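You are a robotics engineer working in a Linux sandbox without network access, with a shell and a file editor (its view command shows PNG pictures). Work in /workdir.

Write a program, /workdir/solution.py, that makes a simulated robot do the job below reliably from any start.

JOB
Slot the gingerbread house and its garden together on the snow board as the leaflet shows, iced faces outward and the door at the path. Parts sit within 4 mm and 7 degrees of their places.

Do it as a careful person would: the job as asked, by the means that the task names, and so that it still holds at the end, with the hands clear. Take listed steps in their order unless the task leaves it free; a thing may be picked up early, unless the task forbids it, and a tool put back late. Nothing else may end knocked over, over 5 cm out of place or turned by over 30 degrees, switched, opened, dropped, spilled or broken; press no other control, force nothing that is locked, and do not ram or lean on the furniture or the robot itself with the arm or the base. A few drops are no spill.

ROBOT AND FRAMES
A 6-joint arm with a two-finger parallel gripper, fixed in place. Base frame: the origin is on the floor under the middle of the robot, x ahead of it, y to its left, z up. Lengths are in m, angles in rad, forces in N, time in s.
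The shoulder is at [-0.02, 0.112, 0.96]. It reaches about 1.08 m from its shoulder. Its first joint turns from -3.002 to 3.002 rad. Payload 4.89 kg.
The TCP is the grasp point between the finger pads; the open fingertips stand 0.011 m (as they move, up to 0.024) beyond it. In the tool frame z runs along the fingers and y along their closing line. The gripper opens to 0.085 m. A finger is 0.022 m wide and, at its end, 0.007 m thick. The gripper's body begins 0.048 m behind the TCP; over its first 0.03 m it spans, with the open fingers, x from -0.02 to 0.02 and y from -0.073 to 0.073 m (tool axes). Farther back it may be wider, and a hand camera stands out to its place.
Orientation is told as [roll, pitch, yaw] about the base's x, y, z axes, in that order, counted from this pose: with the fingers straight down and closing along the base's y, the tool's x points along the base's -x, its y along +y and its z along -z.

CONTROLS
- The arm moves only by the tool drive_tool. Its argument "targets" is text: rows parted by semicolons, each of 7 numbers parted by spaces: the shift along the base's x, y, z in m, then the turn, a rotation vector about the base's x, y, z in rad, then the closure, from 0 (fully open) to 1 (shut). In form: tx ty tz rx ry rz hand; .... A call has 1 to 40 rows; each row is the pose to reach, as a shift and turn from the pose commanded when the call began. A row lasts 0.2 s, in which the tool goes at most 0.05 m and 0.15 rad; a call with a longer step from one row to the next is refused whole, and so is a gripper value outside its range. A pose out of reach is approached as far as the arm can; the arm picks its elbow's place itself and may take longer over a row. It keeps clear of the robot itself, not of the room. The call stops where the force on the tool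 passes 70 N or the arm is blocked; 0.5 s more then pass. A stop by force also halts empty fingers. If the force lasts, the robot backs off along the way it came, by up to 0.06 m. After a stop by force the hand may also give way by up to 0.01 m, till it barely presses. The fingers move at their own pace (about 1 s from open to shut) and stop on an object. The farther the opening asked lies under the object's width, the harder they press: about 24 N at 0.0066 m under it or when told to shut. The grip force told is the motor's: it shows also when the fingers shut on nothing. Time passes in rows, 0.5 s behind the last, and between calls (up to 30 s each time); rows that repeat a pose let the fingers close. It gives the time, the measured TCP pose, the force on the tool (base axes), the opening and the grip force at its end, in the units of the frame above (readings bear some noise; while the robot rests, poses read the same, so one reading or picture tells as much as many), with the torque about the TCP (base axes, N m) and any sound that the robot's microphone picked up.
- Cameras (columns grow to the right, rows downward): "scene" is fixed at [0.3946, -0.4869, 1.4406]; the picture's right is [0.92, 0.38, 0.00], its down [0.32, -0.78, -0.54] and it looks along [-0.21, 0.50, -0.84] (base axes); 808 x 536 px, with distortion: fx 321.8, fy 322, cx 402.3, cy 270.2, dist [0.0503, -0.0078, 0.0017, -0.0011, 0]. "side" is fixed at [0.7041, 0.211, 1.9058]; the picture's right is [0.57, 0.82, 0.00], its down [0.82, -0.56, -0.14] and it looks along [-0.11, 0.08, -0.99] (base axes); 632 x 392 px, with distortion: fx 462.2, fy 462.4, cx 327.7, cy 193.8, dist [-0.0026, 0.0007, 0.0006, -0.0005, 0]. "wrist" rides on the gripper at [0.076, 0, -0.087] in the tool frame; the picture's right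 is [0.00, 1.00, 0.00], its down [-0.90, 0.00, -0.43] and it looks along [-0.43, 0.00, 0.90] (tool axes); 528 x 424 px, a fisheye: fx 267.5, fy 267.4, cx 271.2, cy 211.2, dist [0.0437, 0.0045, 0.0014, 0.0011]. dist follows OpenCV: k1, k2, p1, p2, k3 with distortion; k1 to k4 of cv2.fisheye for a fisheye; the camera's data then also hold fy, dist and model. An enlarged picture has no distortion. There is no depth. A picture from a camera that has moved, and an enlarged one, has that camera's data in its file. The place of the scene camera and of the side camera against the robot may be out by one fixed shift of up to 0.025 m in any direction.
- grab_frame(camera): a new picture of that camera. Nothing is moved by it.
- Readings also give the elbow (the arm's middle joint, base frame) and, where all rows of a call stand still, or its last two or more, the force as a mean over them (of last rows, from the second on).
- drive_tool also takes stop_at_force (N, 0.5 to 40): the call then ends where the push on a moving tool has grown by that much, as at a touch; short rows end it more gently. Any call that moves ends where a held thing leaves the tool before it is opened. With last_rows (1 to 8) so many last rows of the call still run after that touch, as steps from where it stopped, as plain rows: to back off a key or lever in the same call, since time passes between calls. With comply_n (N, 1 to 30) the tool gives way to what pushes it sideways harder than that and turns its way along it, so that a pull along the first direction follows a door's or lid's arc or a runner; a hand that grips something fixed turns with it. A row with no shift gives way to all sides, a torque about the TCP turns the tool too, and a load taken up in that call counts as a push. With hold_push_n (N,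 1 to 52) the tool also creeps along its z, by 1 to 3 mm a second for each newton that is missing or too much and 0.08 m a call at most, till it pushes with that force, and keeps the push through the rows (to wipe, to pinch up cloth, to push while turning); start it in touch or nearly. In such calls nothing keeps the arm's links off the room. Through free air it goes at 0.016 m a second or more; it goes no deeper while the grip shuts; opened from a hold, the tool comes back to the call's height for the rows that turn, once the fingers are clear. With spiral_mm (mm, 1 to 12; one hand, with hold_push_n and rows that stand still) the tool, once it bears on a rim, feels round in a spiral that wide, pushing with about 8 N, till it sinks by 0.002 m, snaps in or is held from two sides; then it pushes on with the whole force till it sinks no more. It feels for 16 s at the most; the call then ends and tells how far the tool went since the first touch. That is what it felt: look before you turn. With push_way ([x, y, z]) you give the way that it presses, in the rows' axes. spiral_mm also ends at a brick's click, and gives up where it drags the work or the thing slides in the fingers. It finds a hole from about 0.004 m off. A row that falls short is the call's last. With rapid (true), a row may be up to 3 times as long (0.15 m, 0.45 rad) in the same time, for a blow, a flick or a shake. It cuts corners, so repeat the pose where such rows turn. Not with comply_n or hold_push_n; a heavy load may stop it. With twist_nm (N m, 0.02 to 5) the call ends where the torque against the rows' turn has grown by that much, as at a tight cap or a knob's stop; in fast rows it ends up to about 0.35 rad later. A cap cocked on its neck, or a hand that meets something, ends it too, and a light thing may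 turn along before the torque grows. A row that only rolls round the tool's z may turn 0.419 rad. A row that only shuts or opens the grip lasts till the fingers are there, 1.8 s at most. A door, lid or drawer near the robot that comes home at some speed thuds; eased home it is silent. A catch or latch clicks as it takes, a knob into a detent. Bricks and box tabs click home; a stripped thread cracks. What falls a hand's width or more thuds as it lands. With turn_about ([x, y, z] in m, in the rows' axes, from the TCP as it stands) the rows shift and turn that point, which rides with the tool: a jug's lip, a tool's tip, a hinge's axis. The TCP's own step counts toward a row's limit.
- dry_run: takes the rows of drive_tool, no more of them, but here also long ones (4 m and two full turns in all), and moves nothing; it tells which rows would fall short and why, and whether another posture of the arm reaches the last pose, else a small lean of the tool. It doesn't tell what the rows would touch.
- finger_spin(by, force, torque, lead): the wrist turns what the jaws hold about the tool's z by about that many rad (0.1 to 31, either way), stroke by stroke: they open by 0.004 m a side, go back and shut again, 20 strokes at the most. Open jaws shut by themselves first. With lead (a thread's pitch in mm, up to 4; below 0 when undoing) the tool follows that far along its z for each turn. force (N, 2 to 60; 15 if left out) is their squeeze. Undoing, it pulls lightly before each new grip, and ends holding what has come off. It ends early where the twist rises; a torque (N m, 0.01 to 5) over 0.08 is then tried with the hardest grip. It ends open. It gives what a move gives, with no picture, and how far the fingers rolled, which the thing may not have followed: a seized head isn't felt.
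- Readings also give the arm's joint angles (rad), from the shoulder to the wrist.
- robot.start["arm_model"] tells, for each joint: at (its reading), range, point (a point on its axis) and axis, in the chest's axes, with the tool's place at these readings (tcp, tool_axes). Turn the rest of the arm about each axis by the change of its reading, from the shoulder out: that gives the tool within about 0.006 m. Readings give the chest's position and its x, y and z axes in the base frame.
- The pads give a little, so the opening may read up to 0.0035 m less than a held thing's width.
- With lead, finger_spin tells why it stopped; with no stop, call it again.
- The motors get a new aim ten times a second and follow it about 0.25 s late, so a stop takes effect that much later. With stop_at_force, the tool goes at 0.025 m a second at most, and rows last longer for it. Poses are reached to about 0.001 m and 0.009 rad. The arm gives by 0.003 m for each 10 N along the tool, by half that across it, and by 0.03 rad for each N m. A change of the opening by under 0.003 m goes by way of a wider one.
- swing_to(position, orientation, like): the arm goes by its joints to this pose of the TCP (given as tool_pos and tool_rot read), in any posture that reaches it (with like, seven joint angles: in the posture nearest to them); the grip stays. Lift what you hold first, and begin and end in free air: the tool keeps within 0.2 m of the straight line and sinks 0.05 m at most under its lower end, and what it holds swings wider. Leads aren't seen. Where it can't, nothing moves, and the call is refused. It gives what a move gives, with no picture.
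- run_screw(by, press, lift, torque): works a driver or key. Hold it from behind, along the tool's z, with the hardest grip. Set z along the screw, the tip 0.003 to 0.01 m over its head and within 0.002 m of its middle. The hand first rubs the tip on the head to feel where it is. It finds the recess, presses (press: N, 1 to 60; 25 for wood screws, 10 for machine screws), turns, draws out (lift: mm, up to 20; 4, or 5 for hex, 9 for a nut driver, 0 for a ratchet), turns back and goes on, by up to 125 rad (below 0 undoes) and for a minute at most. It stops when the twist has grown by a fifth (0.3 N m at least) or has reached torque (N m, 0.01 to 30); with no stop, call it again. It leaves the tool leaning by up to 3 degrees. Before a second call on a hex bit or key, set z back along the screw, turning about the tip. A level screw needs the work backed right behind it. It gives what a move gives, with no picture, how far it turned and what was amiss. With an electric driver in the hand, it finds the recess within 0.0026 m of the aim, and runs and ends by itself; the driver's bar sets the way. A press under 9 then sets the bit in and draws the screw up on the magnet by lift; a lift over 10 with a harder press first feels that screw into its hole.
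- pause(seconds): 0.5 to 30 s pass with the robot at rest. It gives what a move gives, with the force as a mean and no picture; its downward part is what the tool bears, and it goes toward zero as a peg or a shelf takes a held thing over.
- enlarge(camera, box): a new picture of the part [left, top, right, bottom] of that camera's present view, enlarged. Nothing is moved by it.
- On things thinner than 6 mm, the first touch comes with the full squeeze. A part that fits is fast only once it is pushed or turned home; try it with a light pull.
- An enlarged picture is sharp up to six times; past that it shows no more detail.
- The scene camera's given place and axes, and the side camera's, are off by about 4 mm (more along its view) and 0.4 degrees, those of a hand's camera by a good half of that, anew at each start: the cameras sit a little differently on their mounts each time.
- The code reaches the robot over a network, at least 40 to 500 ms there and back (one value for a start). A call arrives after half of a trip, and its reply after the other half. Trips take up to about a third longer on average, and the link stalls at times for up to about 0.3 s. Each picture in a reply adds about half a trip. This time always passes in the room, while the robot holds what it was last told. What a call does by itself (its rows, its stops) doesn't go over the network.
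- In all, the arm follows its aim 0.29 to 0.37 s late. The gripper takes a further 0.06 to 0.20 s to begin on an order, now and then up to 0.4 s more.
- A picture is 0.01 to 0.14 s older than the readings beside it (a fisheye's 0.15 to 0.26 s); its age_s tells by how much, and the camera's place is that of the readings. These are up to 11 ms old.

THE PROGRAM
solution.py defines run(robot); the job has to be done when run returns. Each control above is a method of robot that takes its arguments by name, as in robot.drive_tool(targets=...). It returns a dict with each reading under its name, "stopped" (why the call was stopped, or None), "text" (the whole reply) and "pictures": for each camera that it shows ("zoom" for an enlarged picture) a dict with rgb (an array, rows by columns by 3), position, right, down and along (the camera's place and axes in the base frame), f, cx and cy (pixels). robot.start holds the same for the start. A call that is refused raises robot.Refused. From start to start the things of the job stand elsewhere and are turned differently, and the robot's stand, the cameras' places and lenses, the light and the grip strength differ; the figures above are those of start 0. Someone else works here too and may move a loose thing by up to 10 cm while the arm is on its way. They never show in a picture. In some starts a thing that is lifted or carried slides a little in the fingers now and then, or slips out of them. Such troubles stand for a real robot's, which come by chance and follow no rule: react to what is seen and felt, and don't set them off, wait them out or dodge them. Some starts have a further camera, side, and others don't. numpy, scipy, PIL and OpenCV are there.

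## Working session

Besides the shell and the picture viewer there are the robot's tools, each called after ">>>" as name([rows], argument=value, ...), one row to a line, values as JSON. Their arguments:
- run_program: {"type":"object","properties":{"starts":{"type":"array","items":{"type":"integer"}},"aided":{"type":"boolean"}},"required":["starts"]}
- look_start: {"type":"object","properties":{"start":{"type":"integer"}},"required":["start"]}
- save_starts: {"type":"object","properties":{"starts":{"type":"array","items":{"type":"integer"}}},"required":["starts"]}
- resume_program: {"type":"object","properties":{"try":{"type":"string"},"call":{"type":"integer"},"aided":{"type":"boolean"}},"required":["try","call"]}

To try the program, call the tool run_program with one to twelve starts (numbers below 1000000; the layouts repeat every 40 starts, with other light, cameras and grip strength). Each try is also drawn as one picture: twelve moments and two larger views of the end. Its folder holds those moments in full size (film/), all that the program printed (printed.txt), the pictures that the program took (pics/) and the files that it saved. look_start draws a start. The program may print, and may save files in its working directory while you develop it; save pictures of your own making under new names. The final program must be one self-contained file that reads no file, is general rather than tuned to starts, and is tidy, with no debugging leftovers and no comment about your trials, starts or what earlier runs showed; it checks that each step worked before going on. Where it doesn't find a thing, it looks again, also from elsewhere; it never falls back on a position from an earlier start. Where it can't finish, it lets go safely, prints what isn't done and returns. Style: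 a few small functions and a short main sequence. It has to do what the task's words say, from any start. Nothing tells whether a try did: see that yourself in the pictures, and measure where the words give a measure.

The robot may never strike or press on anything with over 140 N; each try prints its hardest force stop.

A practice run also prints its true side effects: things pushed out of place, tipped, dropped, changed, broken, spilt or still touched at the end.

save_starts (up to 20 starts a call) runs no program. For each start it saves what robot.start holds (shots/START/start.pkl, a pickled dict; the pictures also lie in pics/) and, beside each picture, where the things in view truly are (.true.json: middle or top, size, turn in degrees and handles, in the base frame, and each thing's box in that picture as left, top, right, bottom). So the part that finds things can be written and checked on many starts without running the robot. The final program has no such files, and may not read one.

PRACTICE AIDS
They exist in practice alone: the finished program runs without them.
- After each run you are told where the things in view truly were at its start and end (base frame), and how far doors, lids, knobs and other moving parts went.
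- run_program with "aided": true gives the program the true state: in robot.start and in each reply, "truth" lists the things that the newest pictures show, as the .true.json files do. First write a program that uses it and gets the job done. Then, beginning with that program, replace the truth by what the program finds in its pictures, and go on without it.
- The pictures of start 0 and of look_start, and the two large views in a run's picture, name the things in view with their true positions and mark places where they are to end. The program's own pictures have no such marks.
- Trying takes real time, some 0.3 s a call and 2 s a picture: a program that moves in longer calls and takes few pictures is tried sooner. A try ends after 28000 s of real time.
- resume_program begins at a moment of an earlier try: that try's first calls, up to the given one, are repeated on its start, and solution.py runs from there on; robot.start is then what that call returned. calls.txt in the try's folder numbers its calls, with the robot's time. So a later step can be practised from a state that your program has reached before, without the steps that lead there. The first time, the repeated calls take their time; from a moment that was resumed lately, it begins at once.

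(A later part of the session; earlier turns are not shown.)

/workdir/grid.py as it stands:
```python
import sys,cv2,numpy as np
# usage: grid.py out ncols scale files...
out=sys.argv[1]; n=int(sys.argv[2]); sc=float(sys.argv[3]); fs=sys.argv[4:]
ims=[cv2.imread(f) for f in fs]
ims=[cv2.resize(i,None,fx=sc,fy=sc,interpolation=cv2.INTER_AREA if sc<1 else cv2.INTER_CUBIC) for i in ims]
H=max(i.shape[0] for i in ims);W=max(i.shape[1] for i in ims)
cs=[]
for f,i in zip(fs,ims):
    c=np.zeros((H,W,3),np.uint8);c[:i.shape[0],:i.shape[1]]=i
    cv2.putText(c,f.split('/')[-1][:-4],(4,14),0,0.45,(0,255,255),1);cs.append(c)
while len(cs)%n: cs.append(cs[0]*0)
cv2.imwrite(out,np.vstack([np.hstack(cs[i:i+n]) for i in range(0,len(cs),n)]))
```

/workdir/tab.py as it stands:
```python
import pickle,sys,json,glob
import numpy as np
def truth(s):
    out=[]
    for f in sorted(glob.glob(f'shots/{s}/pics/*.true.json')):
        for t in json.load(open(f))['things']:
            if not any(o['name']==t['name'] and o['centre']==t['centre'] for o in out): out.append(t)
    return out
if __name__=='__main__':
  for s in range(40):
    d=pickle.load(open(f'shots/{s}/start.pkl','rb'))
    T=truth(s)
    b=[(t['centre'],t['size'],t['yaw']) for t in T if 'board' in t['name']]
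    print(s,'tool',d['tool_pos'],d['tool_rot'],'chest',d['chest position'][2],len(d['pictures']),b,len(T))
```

View /workdir/tmp_m.png

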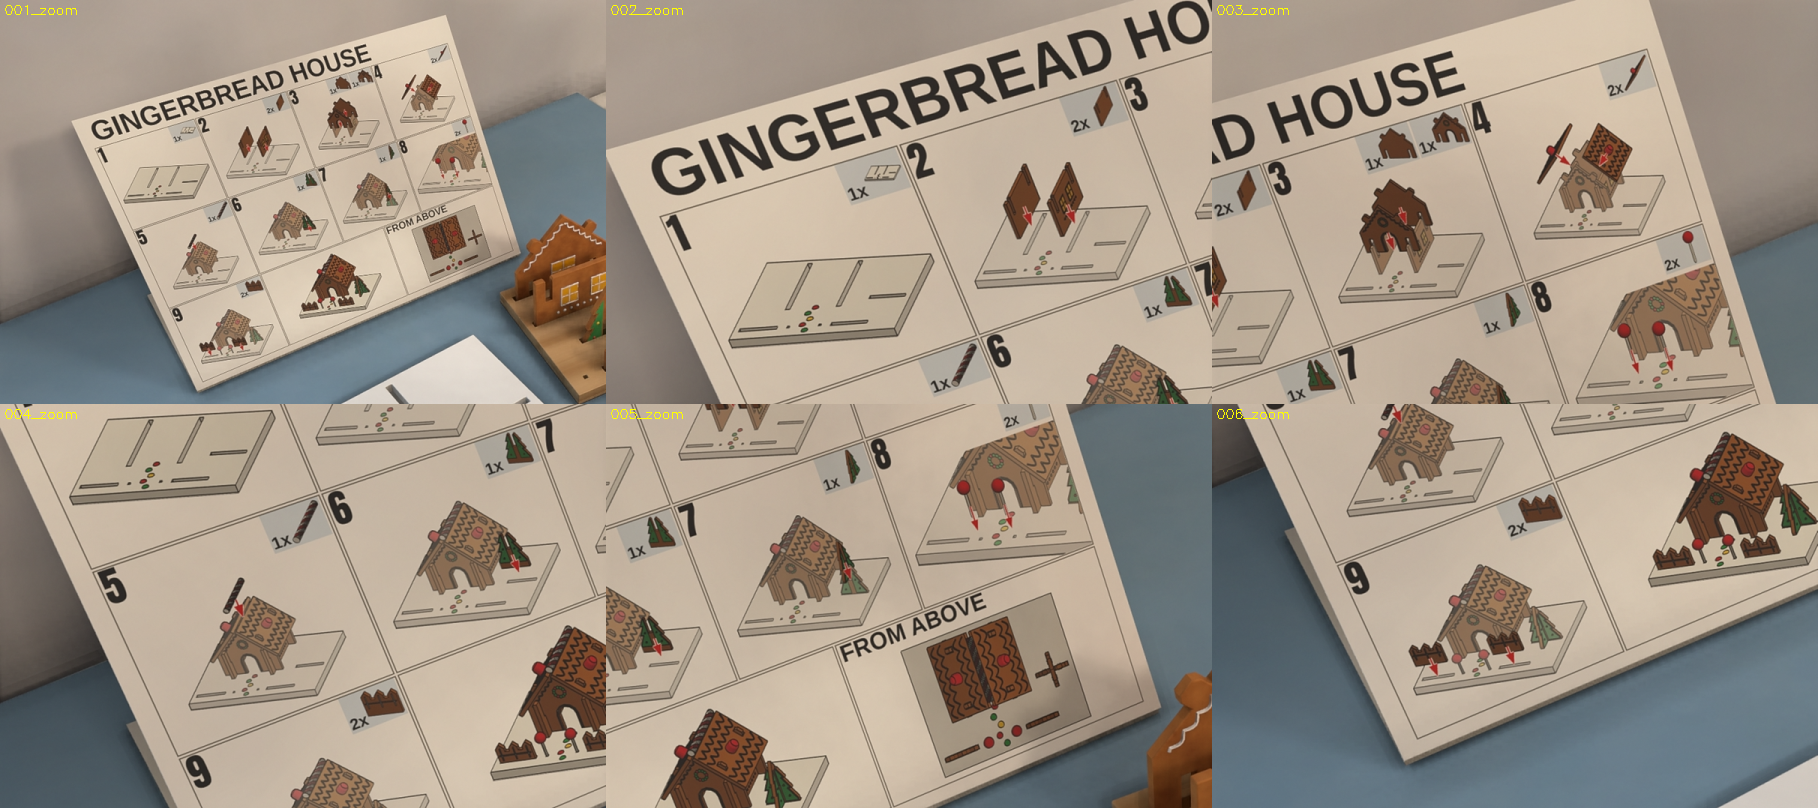

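```bash
cd /workdir && for r in 005 006 007 008; do echo == $r; head -c 3500 runs/${r}_start0/printed.txt; done; python -c "
import pickle
d=pickle.load(open('shots/0/start.pkl','rb'))
print({k:v for k,v in d.items() if k not in('pictures','text')})"
```

```text
== 005
go [0.6 0.3 1. ] err mm [ 0.5  3.  -1. ] rot [ 0.     0.002 -0.002] F [-0.5, -0.5, -0.2] w 0.085 None []
time_s: 2.6
tool_pos: [0.6005, 0.303, 0.999]
tool_rot: [0.0, 0.002, -0.002]
ft_force: [-0.5, -0.5, -0.2]
ft_torque: [0.01, 0.01, -0.01]
grip_width: 0.085
gripper_force: 0.0
joint angles: [0.293, 0.318, 0.0, 1.571, 1.887, 1.571, 0.293]
elbow: [0.1831, 0.0451, 1.3626]
joints allow a turn about the tool's z of: [2.618, -3.316]
chest position: [-0.0001, 0.0001, 0.96]
chest axes: [[1.0, -0.0001, 0.0], [0.0001, 1.0, 0.0], [0.0, 0.0, 1.0]]
dict_keys(['stopped', 'text', 'time_s', 'tool_pos', 'tool_rot', 'ft_force', 'ft_torque', 'grip_width', 'gripper_force', 'joint angles', 'elbow', "joints allow a turn about the tool's z of", 'chest position', 'chest axes', 'truth', 'pictures'])
go [0.66 0.3  0.93] err mm [-1.  -2.5  1.7] rot [-0.    -0.     0.002] F [-0.1, 0.1, 0.2] w 0.085 None []
go [0.66 0.3  0.9 ] err mm [-0.1 -1.3 -0.5] rot [-0.002 -0.001  0.002] F [0.3, 0.3, 0.1] w 0.085 None []
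go [0.66 0.3  0.93] err mm [ 0.2  0.8 -0.1] rot [0.002  0.002  0.0002] F [-0.7, 0.5, 0.4] w 0.085 None []
go [0.66 0.3  0.93] err mm [ 0.5 -0.1 -0.2] rot [ 0.002 -0.002 -0.002] F [-1.0, 0.0, 0.2] w 0.0254 None []
go [0.66 0.3  0.93] err mm [-0.7  0.   0. ] rot [ 0.002  -0.002  -0.0002] F [-0.4, -1.1, 0.1] w 0.0849 None []
== 006
0.5851717801407219 -1.6649117313954582
go [0.45 0.1  1.05] err mm [-0.7  1.9 -0.8] rot [ 0.     0.    -0.002] F [-0.6, -0.5, -0.2] w 0.085 None []
go [0.45 0.1  1.05] err mm [ 0.5 -2.1  0.8] rot [-0.0046  0.0029  0.0032] F [-0.3, 1.0, -0.8] w 0.085 None []
go [0.45 0.1  1.05] err mm [ 0.1 -0.3 -0.4] rot [ 0.0071 -0.0007 -0.0051] F [-0.2, 0.5, 0.5] w 0.085 None []
go [0.45 0.1  1.05] err mm [0.2 0.2 0.8] rot [-0.0002 -0.0042  0.0047] F [0.0, -0.1, -0.1] w 0.085 None []
go [0.45 0.1  1.05] err mm [-0.2 -0.2  0.1] rot [-0.0046  0.0029  0.0002] F [0.7, -0.4, -0.7] w 0.042 None []
go [0.45 0.1  1.05] err mm [-0.3  0.7  0.1] rot [-0.0046  0.0029  0.0002] F [0.2, -0.3, -0.5] w 0.0253 None []
go [0.45 0.1  1.05] err mm [ 0.1 -0.3 -0.6] rot [ 0.0071 -0.0007 -0.0021] F [-0.4, -0.6, 0.2] w 0.0171 None []
go [0.45 0.1  1.05] err mm [-0.1 -0.1  0.2] rot [-0.0002 -0.0042 -0.0013] F [-0.1, 0.1, -0.1] w 0.0066 None []
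go [0.45 0.1  1.05] err mm [0.  0.2 0.1] rot [-0.0024  0.0052  0.0051] F [0.0, -0.1, 0.5] w 0.0066 None []
go [0.45 0.1  1.05] err mm [-0.6 -0.1 -0.6] rot [ 0.0018 -0.0042 -0.0039] F [-0.5, 0.2, -0.4] w 0.0066 None []
== 007
go [0.3515 0.3742 0.98  ] err mm [ 0.1  1.  -0.8] rot [-0.002  0.003  0.   ] F [0.3, 0.2, -0.1] w 0.0171 None []
go [0.679 0.067 0.98 ] err mm [-0.6 -0.8  0.5] rot [0.    0.    0.002] F [0.1, -0.3, -0.1] w 0.0171 None []
go [0.679 0.067 0.866] err mm [-1.5 -2.5  0.2] rot [0.    0.    0.002] F [0.5, 0.5, -0.7] w 0.0171 None []
go [0.679 0.067 0.866] err mm [0.8 0.6 0.5] rot [0.    0.    0.002] F [0.1, -0.2, 0.0] w 0.0171 None []
go [0.679 0.067 0.826] err mm [ 0.5  1.4 -0.5] rot [ 0.     0.    -0.007] F [0.0, -0.3, 0.7] w 0.0171 None []
go [0.679 0.067 0.826] err mm [ 0.1 -0.3 -0.2] rot [0.    0.    0.002] F [0.2, 0.5, 0.4] w 0.0067 None []
24.2
go [0.679 0.067 0.846] err mm [0.1 0.5 0.8] rot [0.    0.    0.002] F [-0.1, 0.6, -1.6] w 0.0067 None []
go [0.679 0.067 1.   ] err mm [-0.8 -1.  -1.7] rot [0.    0.    0.002] F [0.0, 0.3, -1.2] w 0.0067 None []
go [ 0.55 -0.05  1.02] err mm [0.1 1.4 1.1] rot [ 0.0016 -0.0038 -0.0033] F [0.0, 0.3, -0.4] w 0.0067 None []
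go [ 0.55 -0.05  1.02] err mm [-0.2 -0.9  0. ] rot [ 0.0016 -0.0038  0.0047] F [-0.7, -0.3, -0.9] w 0.0067 None []
{'name': 'gingerbread side wall', 'centre': [0.541, -0.081, 0.989], 'size': [0.128, 0.007, 0.074], 'yaw': -19.0, 'tilt': 45, 'foot_top_z': [0.96, 1.018]}
go [0.679 0.067 1.   ] err mm [1.1 0.6 1. ] rot [ 0.0015  0.0071 -0.002 ] F [-0.4, 0.9, 0.3] w 0.0067 None []
go [0.679 0.067 0.846] err mm [-0.8 -0.2 -0.6] rot [ 0.0002 -0.003  -0.002 ] F [-0.1, 0.1, -0.3] w 0.0067 None []
go [0.679 0.067 0.846] err mm [ 0.2 -0.8  0.2] rot [ 0.0002 -0.003  -0.002 ] F [0.2, 0.8, -0.9] w 0.0067 None []
go [0.679 0.067 0.826] err mm [ 0.7  0.7 -0.2] rot [ 0.0001 -0.001   0.007 ] F [-0.5, 0.4, -0.1] w 0.0067 None []
go [0.6797 0.0677 0.8258] err mm [ 0.   0.  -0.6] rot [-0.0022  0.0029 -0.004 ] F [-0.6, 0.0, 0.5] w 0.0173 None []
go [0.679 0.067 0.98 ] err mm [2.5 1.2 0.3] rot [-0.0021  0.0019  0.003 ] F [0.1, -0.9, -0.5] w 0.0173 None []
go [0.6815 0.0682 0.98  ] err mm [-1.2 -0.6  0.4] rot [-0.     0.     0.002] F [-0.4, 0.1, 0.6] w 0.0173 None []
go [0.729 0.07  0.98 ] err mm [-0.5 -0.2  0.3] rot [ 0.0067  0.0045 -0.003 ] F [0.7, 0.4, -0.5] w 0.0173 None []
go [0.729 0.07  0.895] err mm [-0.7  1.3 -0.4] rot [-0.002  -0.0001 -0.003 ] F [0.0, 1.3, -0.1] w 0.0167 None []
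go [0.729 0.07  0.895] err mm [ 0.9 -1.2 -0.3] rot [ 0.0004 -0.006   0.004 ] F [0.6, 0.3, 0.6] w 0.0175 None []
go [0.729 0.07  0.855] err mm [-0.9  1.2  0.3] rot [-0.0022  0.0028  0.003 ] F [0.3, 0.4, 0.7] w 0.0169 None []
go [0.729 0.07  0.855] err mm [ 0.7 -0.3  0.3] rot [ 0.0002 -0.003  -0.007 ] F [-0.4, 0.8, 1.0] w 0.0067 None []
23.6
go [0.729 0.07  0.875] err mm [-0.9  0.3 -0.6] rot [ 0.0003 -0.004   0.002 ] F [0.3, 0.2, 0.0] w 0.0072 None []
go [0.729 0.07  1.   ] err mm [-0.7  0.6  0.5] rot [-0.0023  0.0048  0.002 ] F [0.4, 0.1, -0.8] w 0.0072 None []
go [ 0.55 -0.05  1.02] err mm [ 0.8 -2.2 -0.9] rot [-0.0005  0.0023 -0.0023] F [0.5, -0.4, 0.2] w 0.0072 None []
go [ 0.55 -0.05  1.02] err mm [ 0.3 -0.3  0.3] rot [-0.0005  0.0023 -0.0043] F [0.6, 0.0, -1.1] w 0.0072 None []
{'name': 'gingerbread window gable', 'centre': [0.538, -0.087, 0.982], 'size': [0.124, 0.007, 0.112], 'yaw': -20.0, 'tilt': 46, 'foot_top_z': [0.94, 1.024]}
go [0.729 0.07  1.   ] err mm [ 1.   0.7 -0.3] rot [-0.0039 -0.0013  0.005 ] F [0.2, -0.1, -0.7] w 0.0072 None []
go [0.729 0.07  0.875] err mm [-0.1  1.2  1.2] rot [-0.0059 -0.0014 -0.002 ] F [-0.1, 0.3, -0.9] w 0.0072 None []
go [0.729 0.07  0.875] err mm [0.4 0.  0. ] rot [ 0.0029  0.0== 008
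go [0.65 0.3  0.9 ] err mm [ 0.2  1.6 -0.3] rot [-0.002  0.003 -0.002] F [0.3, 0.2, -0.1] w 0.0171 None []
S [0. 0. 0. 0. 0. 0.] t 4.0 [ 0.1  1.7 -0.2] [-0.002, 0.002, 0.0] [0.269, 0.508, 0.0, 1.567, 2.072, 1.571, 0.269] [-0.7, 0.5, -0.3]
S [0. 0. 0. 0. 0. 0.] t 5.2 [ 0.1  1.7 -0.2] [-0.002, 0.002, 0.0] [0.269, 0.508, 0.0, 1.567, 2.072, 1.571, 0.269] [-0.4, -0.5, 0.2]
S [0. 0. 0. 0. 0. 0.] t 6.3 [ 0.1  1.7 -0.2] [-0.002, 0.002, 0.0] [0.269, 0.508, 0.0, 1.567, 2.072, 1.571, 0.269] [-0.7, -0.5, -0.1]
S [0. 0. 0. 0. 0. 0.] t 7.5 [ 0.1  1.7 -0.2] [-0.002, 0.002, 0.0] [0.269, 0.508, 0.0, 1.567, 2.072, 1.571, 0.269] [-0.2, 0.0, -0.1]
S [0.3 0.  0.  0.  0.  0. ] t 8.7 [ 0.1  1.7 -0.2] [-0.002, 0.002, 0.0] [0.269, 0.508, 0.0, 1.567, 2.072, 1.571, 0.269] [0.3, -0.8, -0.8]
S [0.3 0.  0.  0.  0.  0. ] t 9.8 [ 1.2  1.  -0.3] [-0.002, 0.003, 0.0] [0.267, 0.508, 0.0, 1.566, 2.072, 1.571, 0.269] [0.5, 0.3, -0.3]
S [0.3 0.  0.  0.  0.  0. ] t 11.0 [ 1.4  0.5 -0.2] [-0.002, 0.002, 0.0] [0.267, 0.508, 0.0, 1.566, 2.072, 1.571, 0.267] [-0.2, 0.2, -0.3]
S [0.3 0.  0.  0.  0.  0. ] t 12.1 [ 1.4  0.5 -0.2] [-0.002, 0.002, 0.0] [0.267, 0.508, 0.0, 1.566, 2.072, 1.571, 0.267] [0.2, 0.5, -0.1]
S [0.3 0.  0.  0.  0.  0. ] t 13.3 [ 1.4  0.5 -0.2] [-0.002, 0.002, 0.0] [0.267, 0.508, 0.0, 1.566, 2.072, 1.571, 0.267] [-1.3, -0.4, -0.6]
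S [0.3 0.  0.  0.  0.  0. ] t 14.4 [ 1.4  0.5 -0.2] [-0.002, 0.002, 0.0] [0.267, 0.508, 0.0, 1.566, 2.072, 1.571, 0.267] [0.1, -2.0, 0.1]
S [0.3 0.  0.  0.  0.  0. ] t 15.6 [ 2.3 -0.3 -0.1] [-0.002, 0.003, 0.0] [0.265, 0.51, 0.0, 1.564, 2.07, 1.571, 0.267] [0.0, 0.3, -0.8]
S [-0.3  0.   0.   0.   0.   0. ] t 16.7 [ 2.  -0.1  0.1] [-0.002, 0.002, 0.0] [0.265, 0.51, 0.0, 1.564, 2.07, 1.571, 0.267] [0.7, 0.8, -0.2]
S [-0.3  0.   0.   0.   0.   0. ] t 17.9 [ 2.  -0.1  0.1] [-0.002, 0.002, 0.0] [0.265, 0.51, 0.0, 1.564, 2.07, 1.571, 0.267] [0.3, 0.3, 0.0]
S [-0.3  0.   0.   0.   0.   0. ] t 19.0 [ 2.  -0.1  0.1] [-0.002, 0.002, 0.0] [0.265, 0.51, 0.0, 1.564, 2.07, 1.571, 0.267] [-0.4, 1.0, -0.9]
S [-0.3  0.   0.   0.   0.   0. ] t 20.2 [ 1.2 -0.2  0.1] [-0.002, 0.002, 0.0] [0.265, 0.508, 0.0, 1.567, 2.072, 1.571, 0.267] [0.0, -0.7, -0.3]
S [-0.3  0.   0.   0.   0.   0. ] t 21.4 [ 1.2 -0.2  0.1] [-0.002, 0.002, 0.0] [0.265, 0.508, 0.0, 1.567, 2.072, 1.571, 0.267] [0.2, 0.9, 0.2]
S [-0.3  0.   0.   0.   0.   0. ] t 22.5 [-0.2  0.5  0.2] [-0.002, 0.002, 0.0] [0.267, 0.504, 0.0, 1.571, 2.073, 1.571, 0.267] [0.7, 0.2, 0.1]
S [-0.3  0.   0.   0.   0.   0. ] t 23.7 [-0.3  0.5  0.2] [-0.002, 0.002, 0.0] [0.267, 0.504, 0.0, 1.571, 2.073, 1.571, 0.267] [0.6, -0.1, -0.2]
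S [0.  0.3 0.  0.  0.  0. ] t 24.8 [-0.3  0.4  0.2] [-0.002, 0.002, 0.0] [0.267, 0.504, 0.0, 1.571, 2.073, 1.571, 0.267] [0.1, 0.1, 0.9]
S [0.  0.3 0.  0.  0.  0. ] t 26.0 [-0.3  0.4  0.2] [-0.002, 0.002, 0.0] [0.267, 0.504, 0.0, 1.571, 2.073, 1.571, 0.267] [-0.3, 0.8, -1.1]
S [0.  0.3 0.  0.  0.  0. ] t 27.1 [ 0.2  1.5 -0.1] [-0.002, 0.002, 0.0] [0.269, 0.508, 0.0, 1.567, 2.072, 1.571, 0.269] [-0.1, 0.6, 0.0]
S [0.  0.3 0.  0.  0.  0. ] t 28.3 [ 0.3  1.5 -0.1] [-0.002, 0.002, 0.0] [0.269, 0.508, 0.0, 1.567, 2.072, 1.571, 0.269] [-1.1, 0.9, -0.3]
S [0.  0.3 0.  0.  0.  0. ] t 29.4 [ 0.3  1.5 -0.1] [-0.002, 0.002, 0.0] [0.269, 0.508, 0.0, 1.567, 2.072, 1.571, 0.269] [0.2, 0.6, -0.8]
S [0.  0.3 0.  0.  0.  0. ] t 30.6 [0.  2.5 0. ] [-0.002, 0.002, 0.0] [0.271, 0.508, 0.0, 1.567, 2.072, 1.571, 0.271] [0.1, -0.7, 0.0]
S [0.  0.3 0.  0.  0.  0. ] t 31.8 [ 0.   2.5 -0.1] [-0.002, 0.002, 0.{'stopped': None, 'time_s': 0.0, 'tool_pos': [0.3515, 0.3742, 1.0113], 'tool_rot': [0.0, 0.0, -0.002], 'ft_force': [-0.1, -0.4, 0.4], 'ft_torque': [0.02, 0.02, -0.01], 'grip_width': 0.085, 'gripper_force': 0.0, 'joint angles': [0.623, -0.033, 0.0, 1.946, 1.911, 1.571, 0.623], 'elbow': [0.0416, -0.0009, 1.3833], 'chest position': [-0.0001, 0.0001, 0.96], 'chest axes': [[1.0, 0.0, 0.0], [0.0, 1.0, 0.0], [0.0, 0.0, 1.0]], 'arm_model': {'at': [0.62273, -0.03334, 0.0, 1.94569, 1.91183, 1.57097, 0.62378], 'range': [[-2.96706, 2.96706], [-1.65806, 1.95477], [0.0, 0.0], [0.03491, 2.86234], [-1.15192, 4.76475], [-2.96706, 2.96706], [-3.05433, 3.05433]], 'point': [[0.06, 0.0, 0.0], [-0.0205, 0.1121, 0.0], [-0.0205, 0.1121, 0.0], [0.0444, -0.0026, 0.4248], [0.3444, 0.2128, 0.2935], [0.2704, 0.316, 0.2935], [0.3516, 0.3743, 0.1934]], 'axis': [[0.0, 0.0, 1.0], [-0.5832, 0.8123, 0.0], [0.0, 0.0, 0.0], [-0.5832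, 0.8123, 0.0], [0.5832, -0.8123, 0.0], [-0.8123, -0.5832, 0.0004], [-0.0003, -0.0003, -1.0]], 'slides': [False, False, False, False, False, False, False], 'tcp': [0.3515, 0.3742, 0.0514], 'tool_axes': [[-1.0, 0.0011, 0.0003], [0.0011, 1.0, -0.0003], [-0.0003, -0.0003, -1.0]]}}
```

```bash
cd /workdir && python grid.py tmp_m.png 3 1.1 runs/009_start0/pics/{029_zoom,033_zoom,041_zoom,053_zoom,057_zoom,113_zoom}.png; python - <<'E'
from tab import truth
for s in (0,4,17,34):
    for t in truth(s):
        if any(k in t['name'] for k in ('lolli','leaf','pepper','rest')): print(s,t)
import collections
c=collections.Counter(t['name'] for s in range(40) for t in truth(s)); print(c)
E
```

```text
0 {'name': 'red lollipop', 'centre': [0.504, 0.516, 0.746], 'size': [0.018, 0.018, 0.055], 'yaw': 148.0, 'tilt': 81, 'foot_top_z': [0.733, 0.759], 'box': [545, 154, 559, 164]}
0 {'name': 'red lollipop', 'centre': [0.652, -0.027, 0.746], 'size': [0.018, 0.018, 0.055], 'yaw': -152.0, 'tilt': 81, 'foot_top_z': [0.731, 0.761], 'box': [571, 307, 593, 325]}
0 {'name': 'peppermint stick', 'centre': [0.559, -0.127, 0.754], 'size': [0.012, 0.012, 0.11], 'yaw': -13.0, 'tilt': 90, 'foot_top_z': [0.748, 0.76], 'box': [522, 316, 547, 358]}
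4 {'name': 'red lollipop', 'centre': [0.888, 0.597, 0.746], 'size': [0.018, 0.018, 0.055], 'yaw': -113.0, 'tilt': 81, 'foot_top_z': [0.733, 0.759], 'box': [344, 357, 351, 375]}
4 {'name': 'red lollipop', 'centre': [0.575, 0.443, 0.746], 'size': [0.018, 0.018, 0.055], 'yaw': 167.0, 'tilt': 81, 'foot_top_z': [0.733, 0.759], 'box': [451, 457, 476, 468]}
4 {'name': 'peppermint stick', 'centre': [0.655, -0.042, 0.754], 'size': [0.012, 0.012, 0.11], 'yaw': 32.0, 'tilt': 90, 'foot_top_z': [0.748, 0.76], 'box': [590, 332, 602, 364]}
4 {'name': 'wooden rest', 'centre': [0.655, -0.042, 0.747], 'size': [0.028, 0.088, 0.014], 'yaw': 32.0, 'tilt': 0, 'foot_top_z': [0.74, 0.754], 'box': [586, 335, 605, 365]}
17 {'name': 'red lollipop', 'centre': [0.716, 0.344, 0.753], 'size': [0.018, 0.018, 0.055], 'yaw': 70.0, 'tilt': 104, 'foot_top_z': [0.737, 0.77], 'box': [302, 373, 319, 384]}
17 {'name': 'red lollipop', 'centre': [0.882, 0.072, 0.746], 'size': [0.018, 0.018, 0.055], 'yaw': 70.0, 'tilt': 81, 'foot_top_z': [0.733, 0.759], 'box': [298, 283, 311, 294]}
17 {'name': 'peppermint stick', 'centre': [0.589, -0.263, 0.754], 'size': [0.012, 0.012, 0.11], 'yaw': 15.0, 'tilt': 90, 'foot_top_z': [0.748, 0.76], 'box': [417, 230, 421, 251]}
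34 {'name': 'red lollipop', 'centre': [0.718, 0.515, 0.755], 'size': [0.018, 0.018, 0.055], 'yaw': -71.0, 'tilt': 58, 'foot_top_z': [0.732, 0.779]}
34 {'name': 'red lollipop', 'centre': [0.637, -0.027, 0.746], 'size': [0.018, 0.018, 0.055], 'yaw': 10.0, 'tilt': 81, 'foot_top_z': [0.733, 0.759], 'box': [420, 307, 432, 318]}
34 {'name': 'peppermint stick', 'centre': [0.673, -0.237, 0.754], 'size': [0.012, 0.012, 0.11], 'yaw': 29.0, 'tilt': 90, 'foot_top_z': [0.748, 0.76], 'box': [449, 350, 493, 386]}
Counter({'gingerbread side wall': 80, 'gingerbread roof panel': 80, 'gingerbread fence': 80, 'red lollipop': 80, 'gingerbread door gable': 40, 'forked fir half': 40, 'gingerbread window gable': 40, 'pointed fir half': 40, 'peppermint stick': 40, 'biscuit rack': 33, 'grooved snow board': 20, 'wooden rest': 20, 'leaflet': 1})
```

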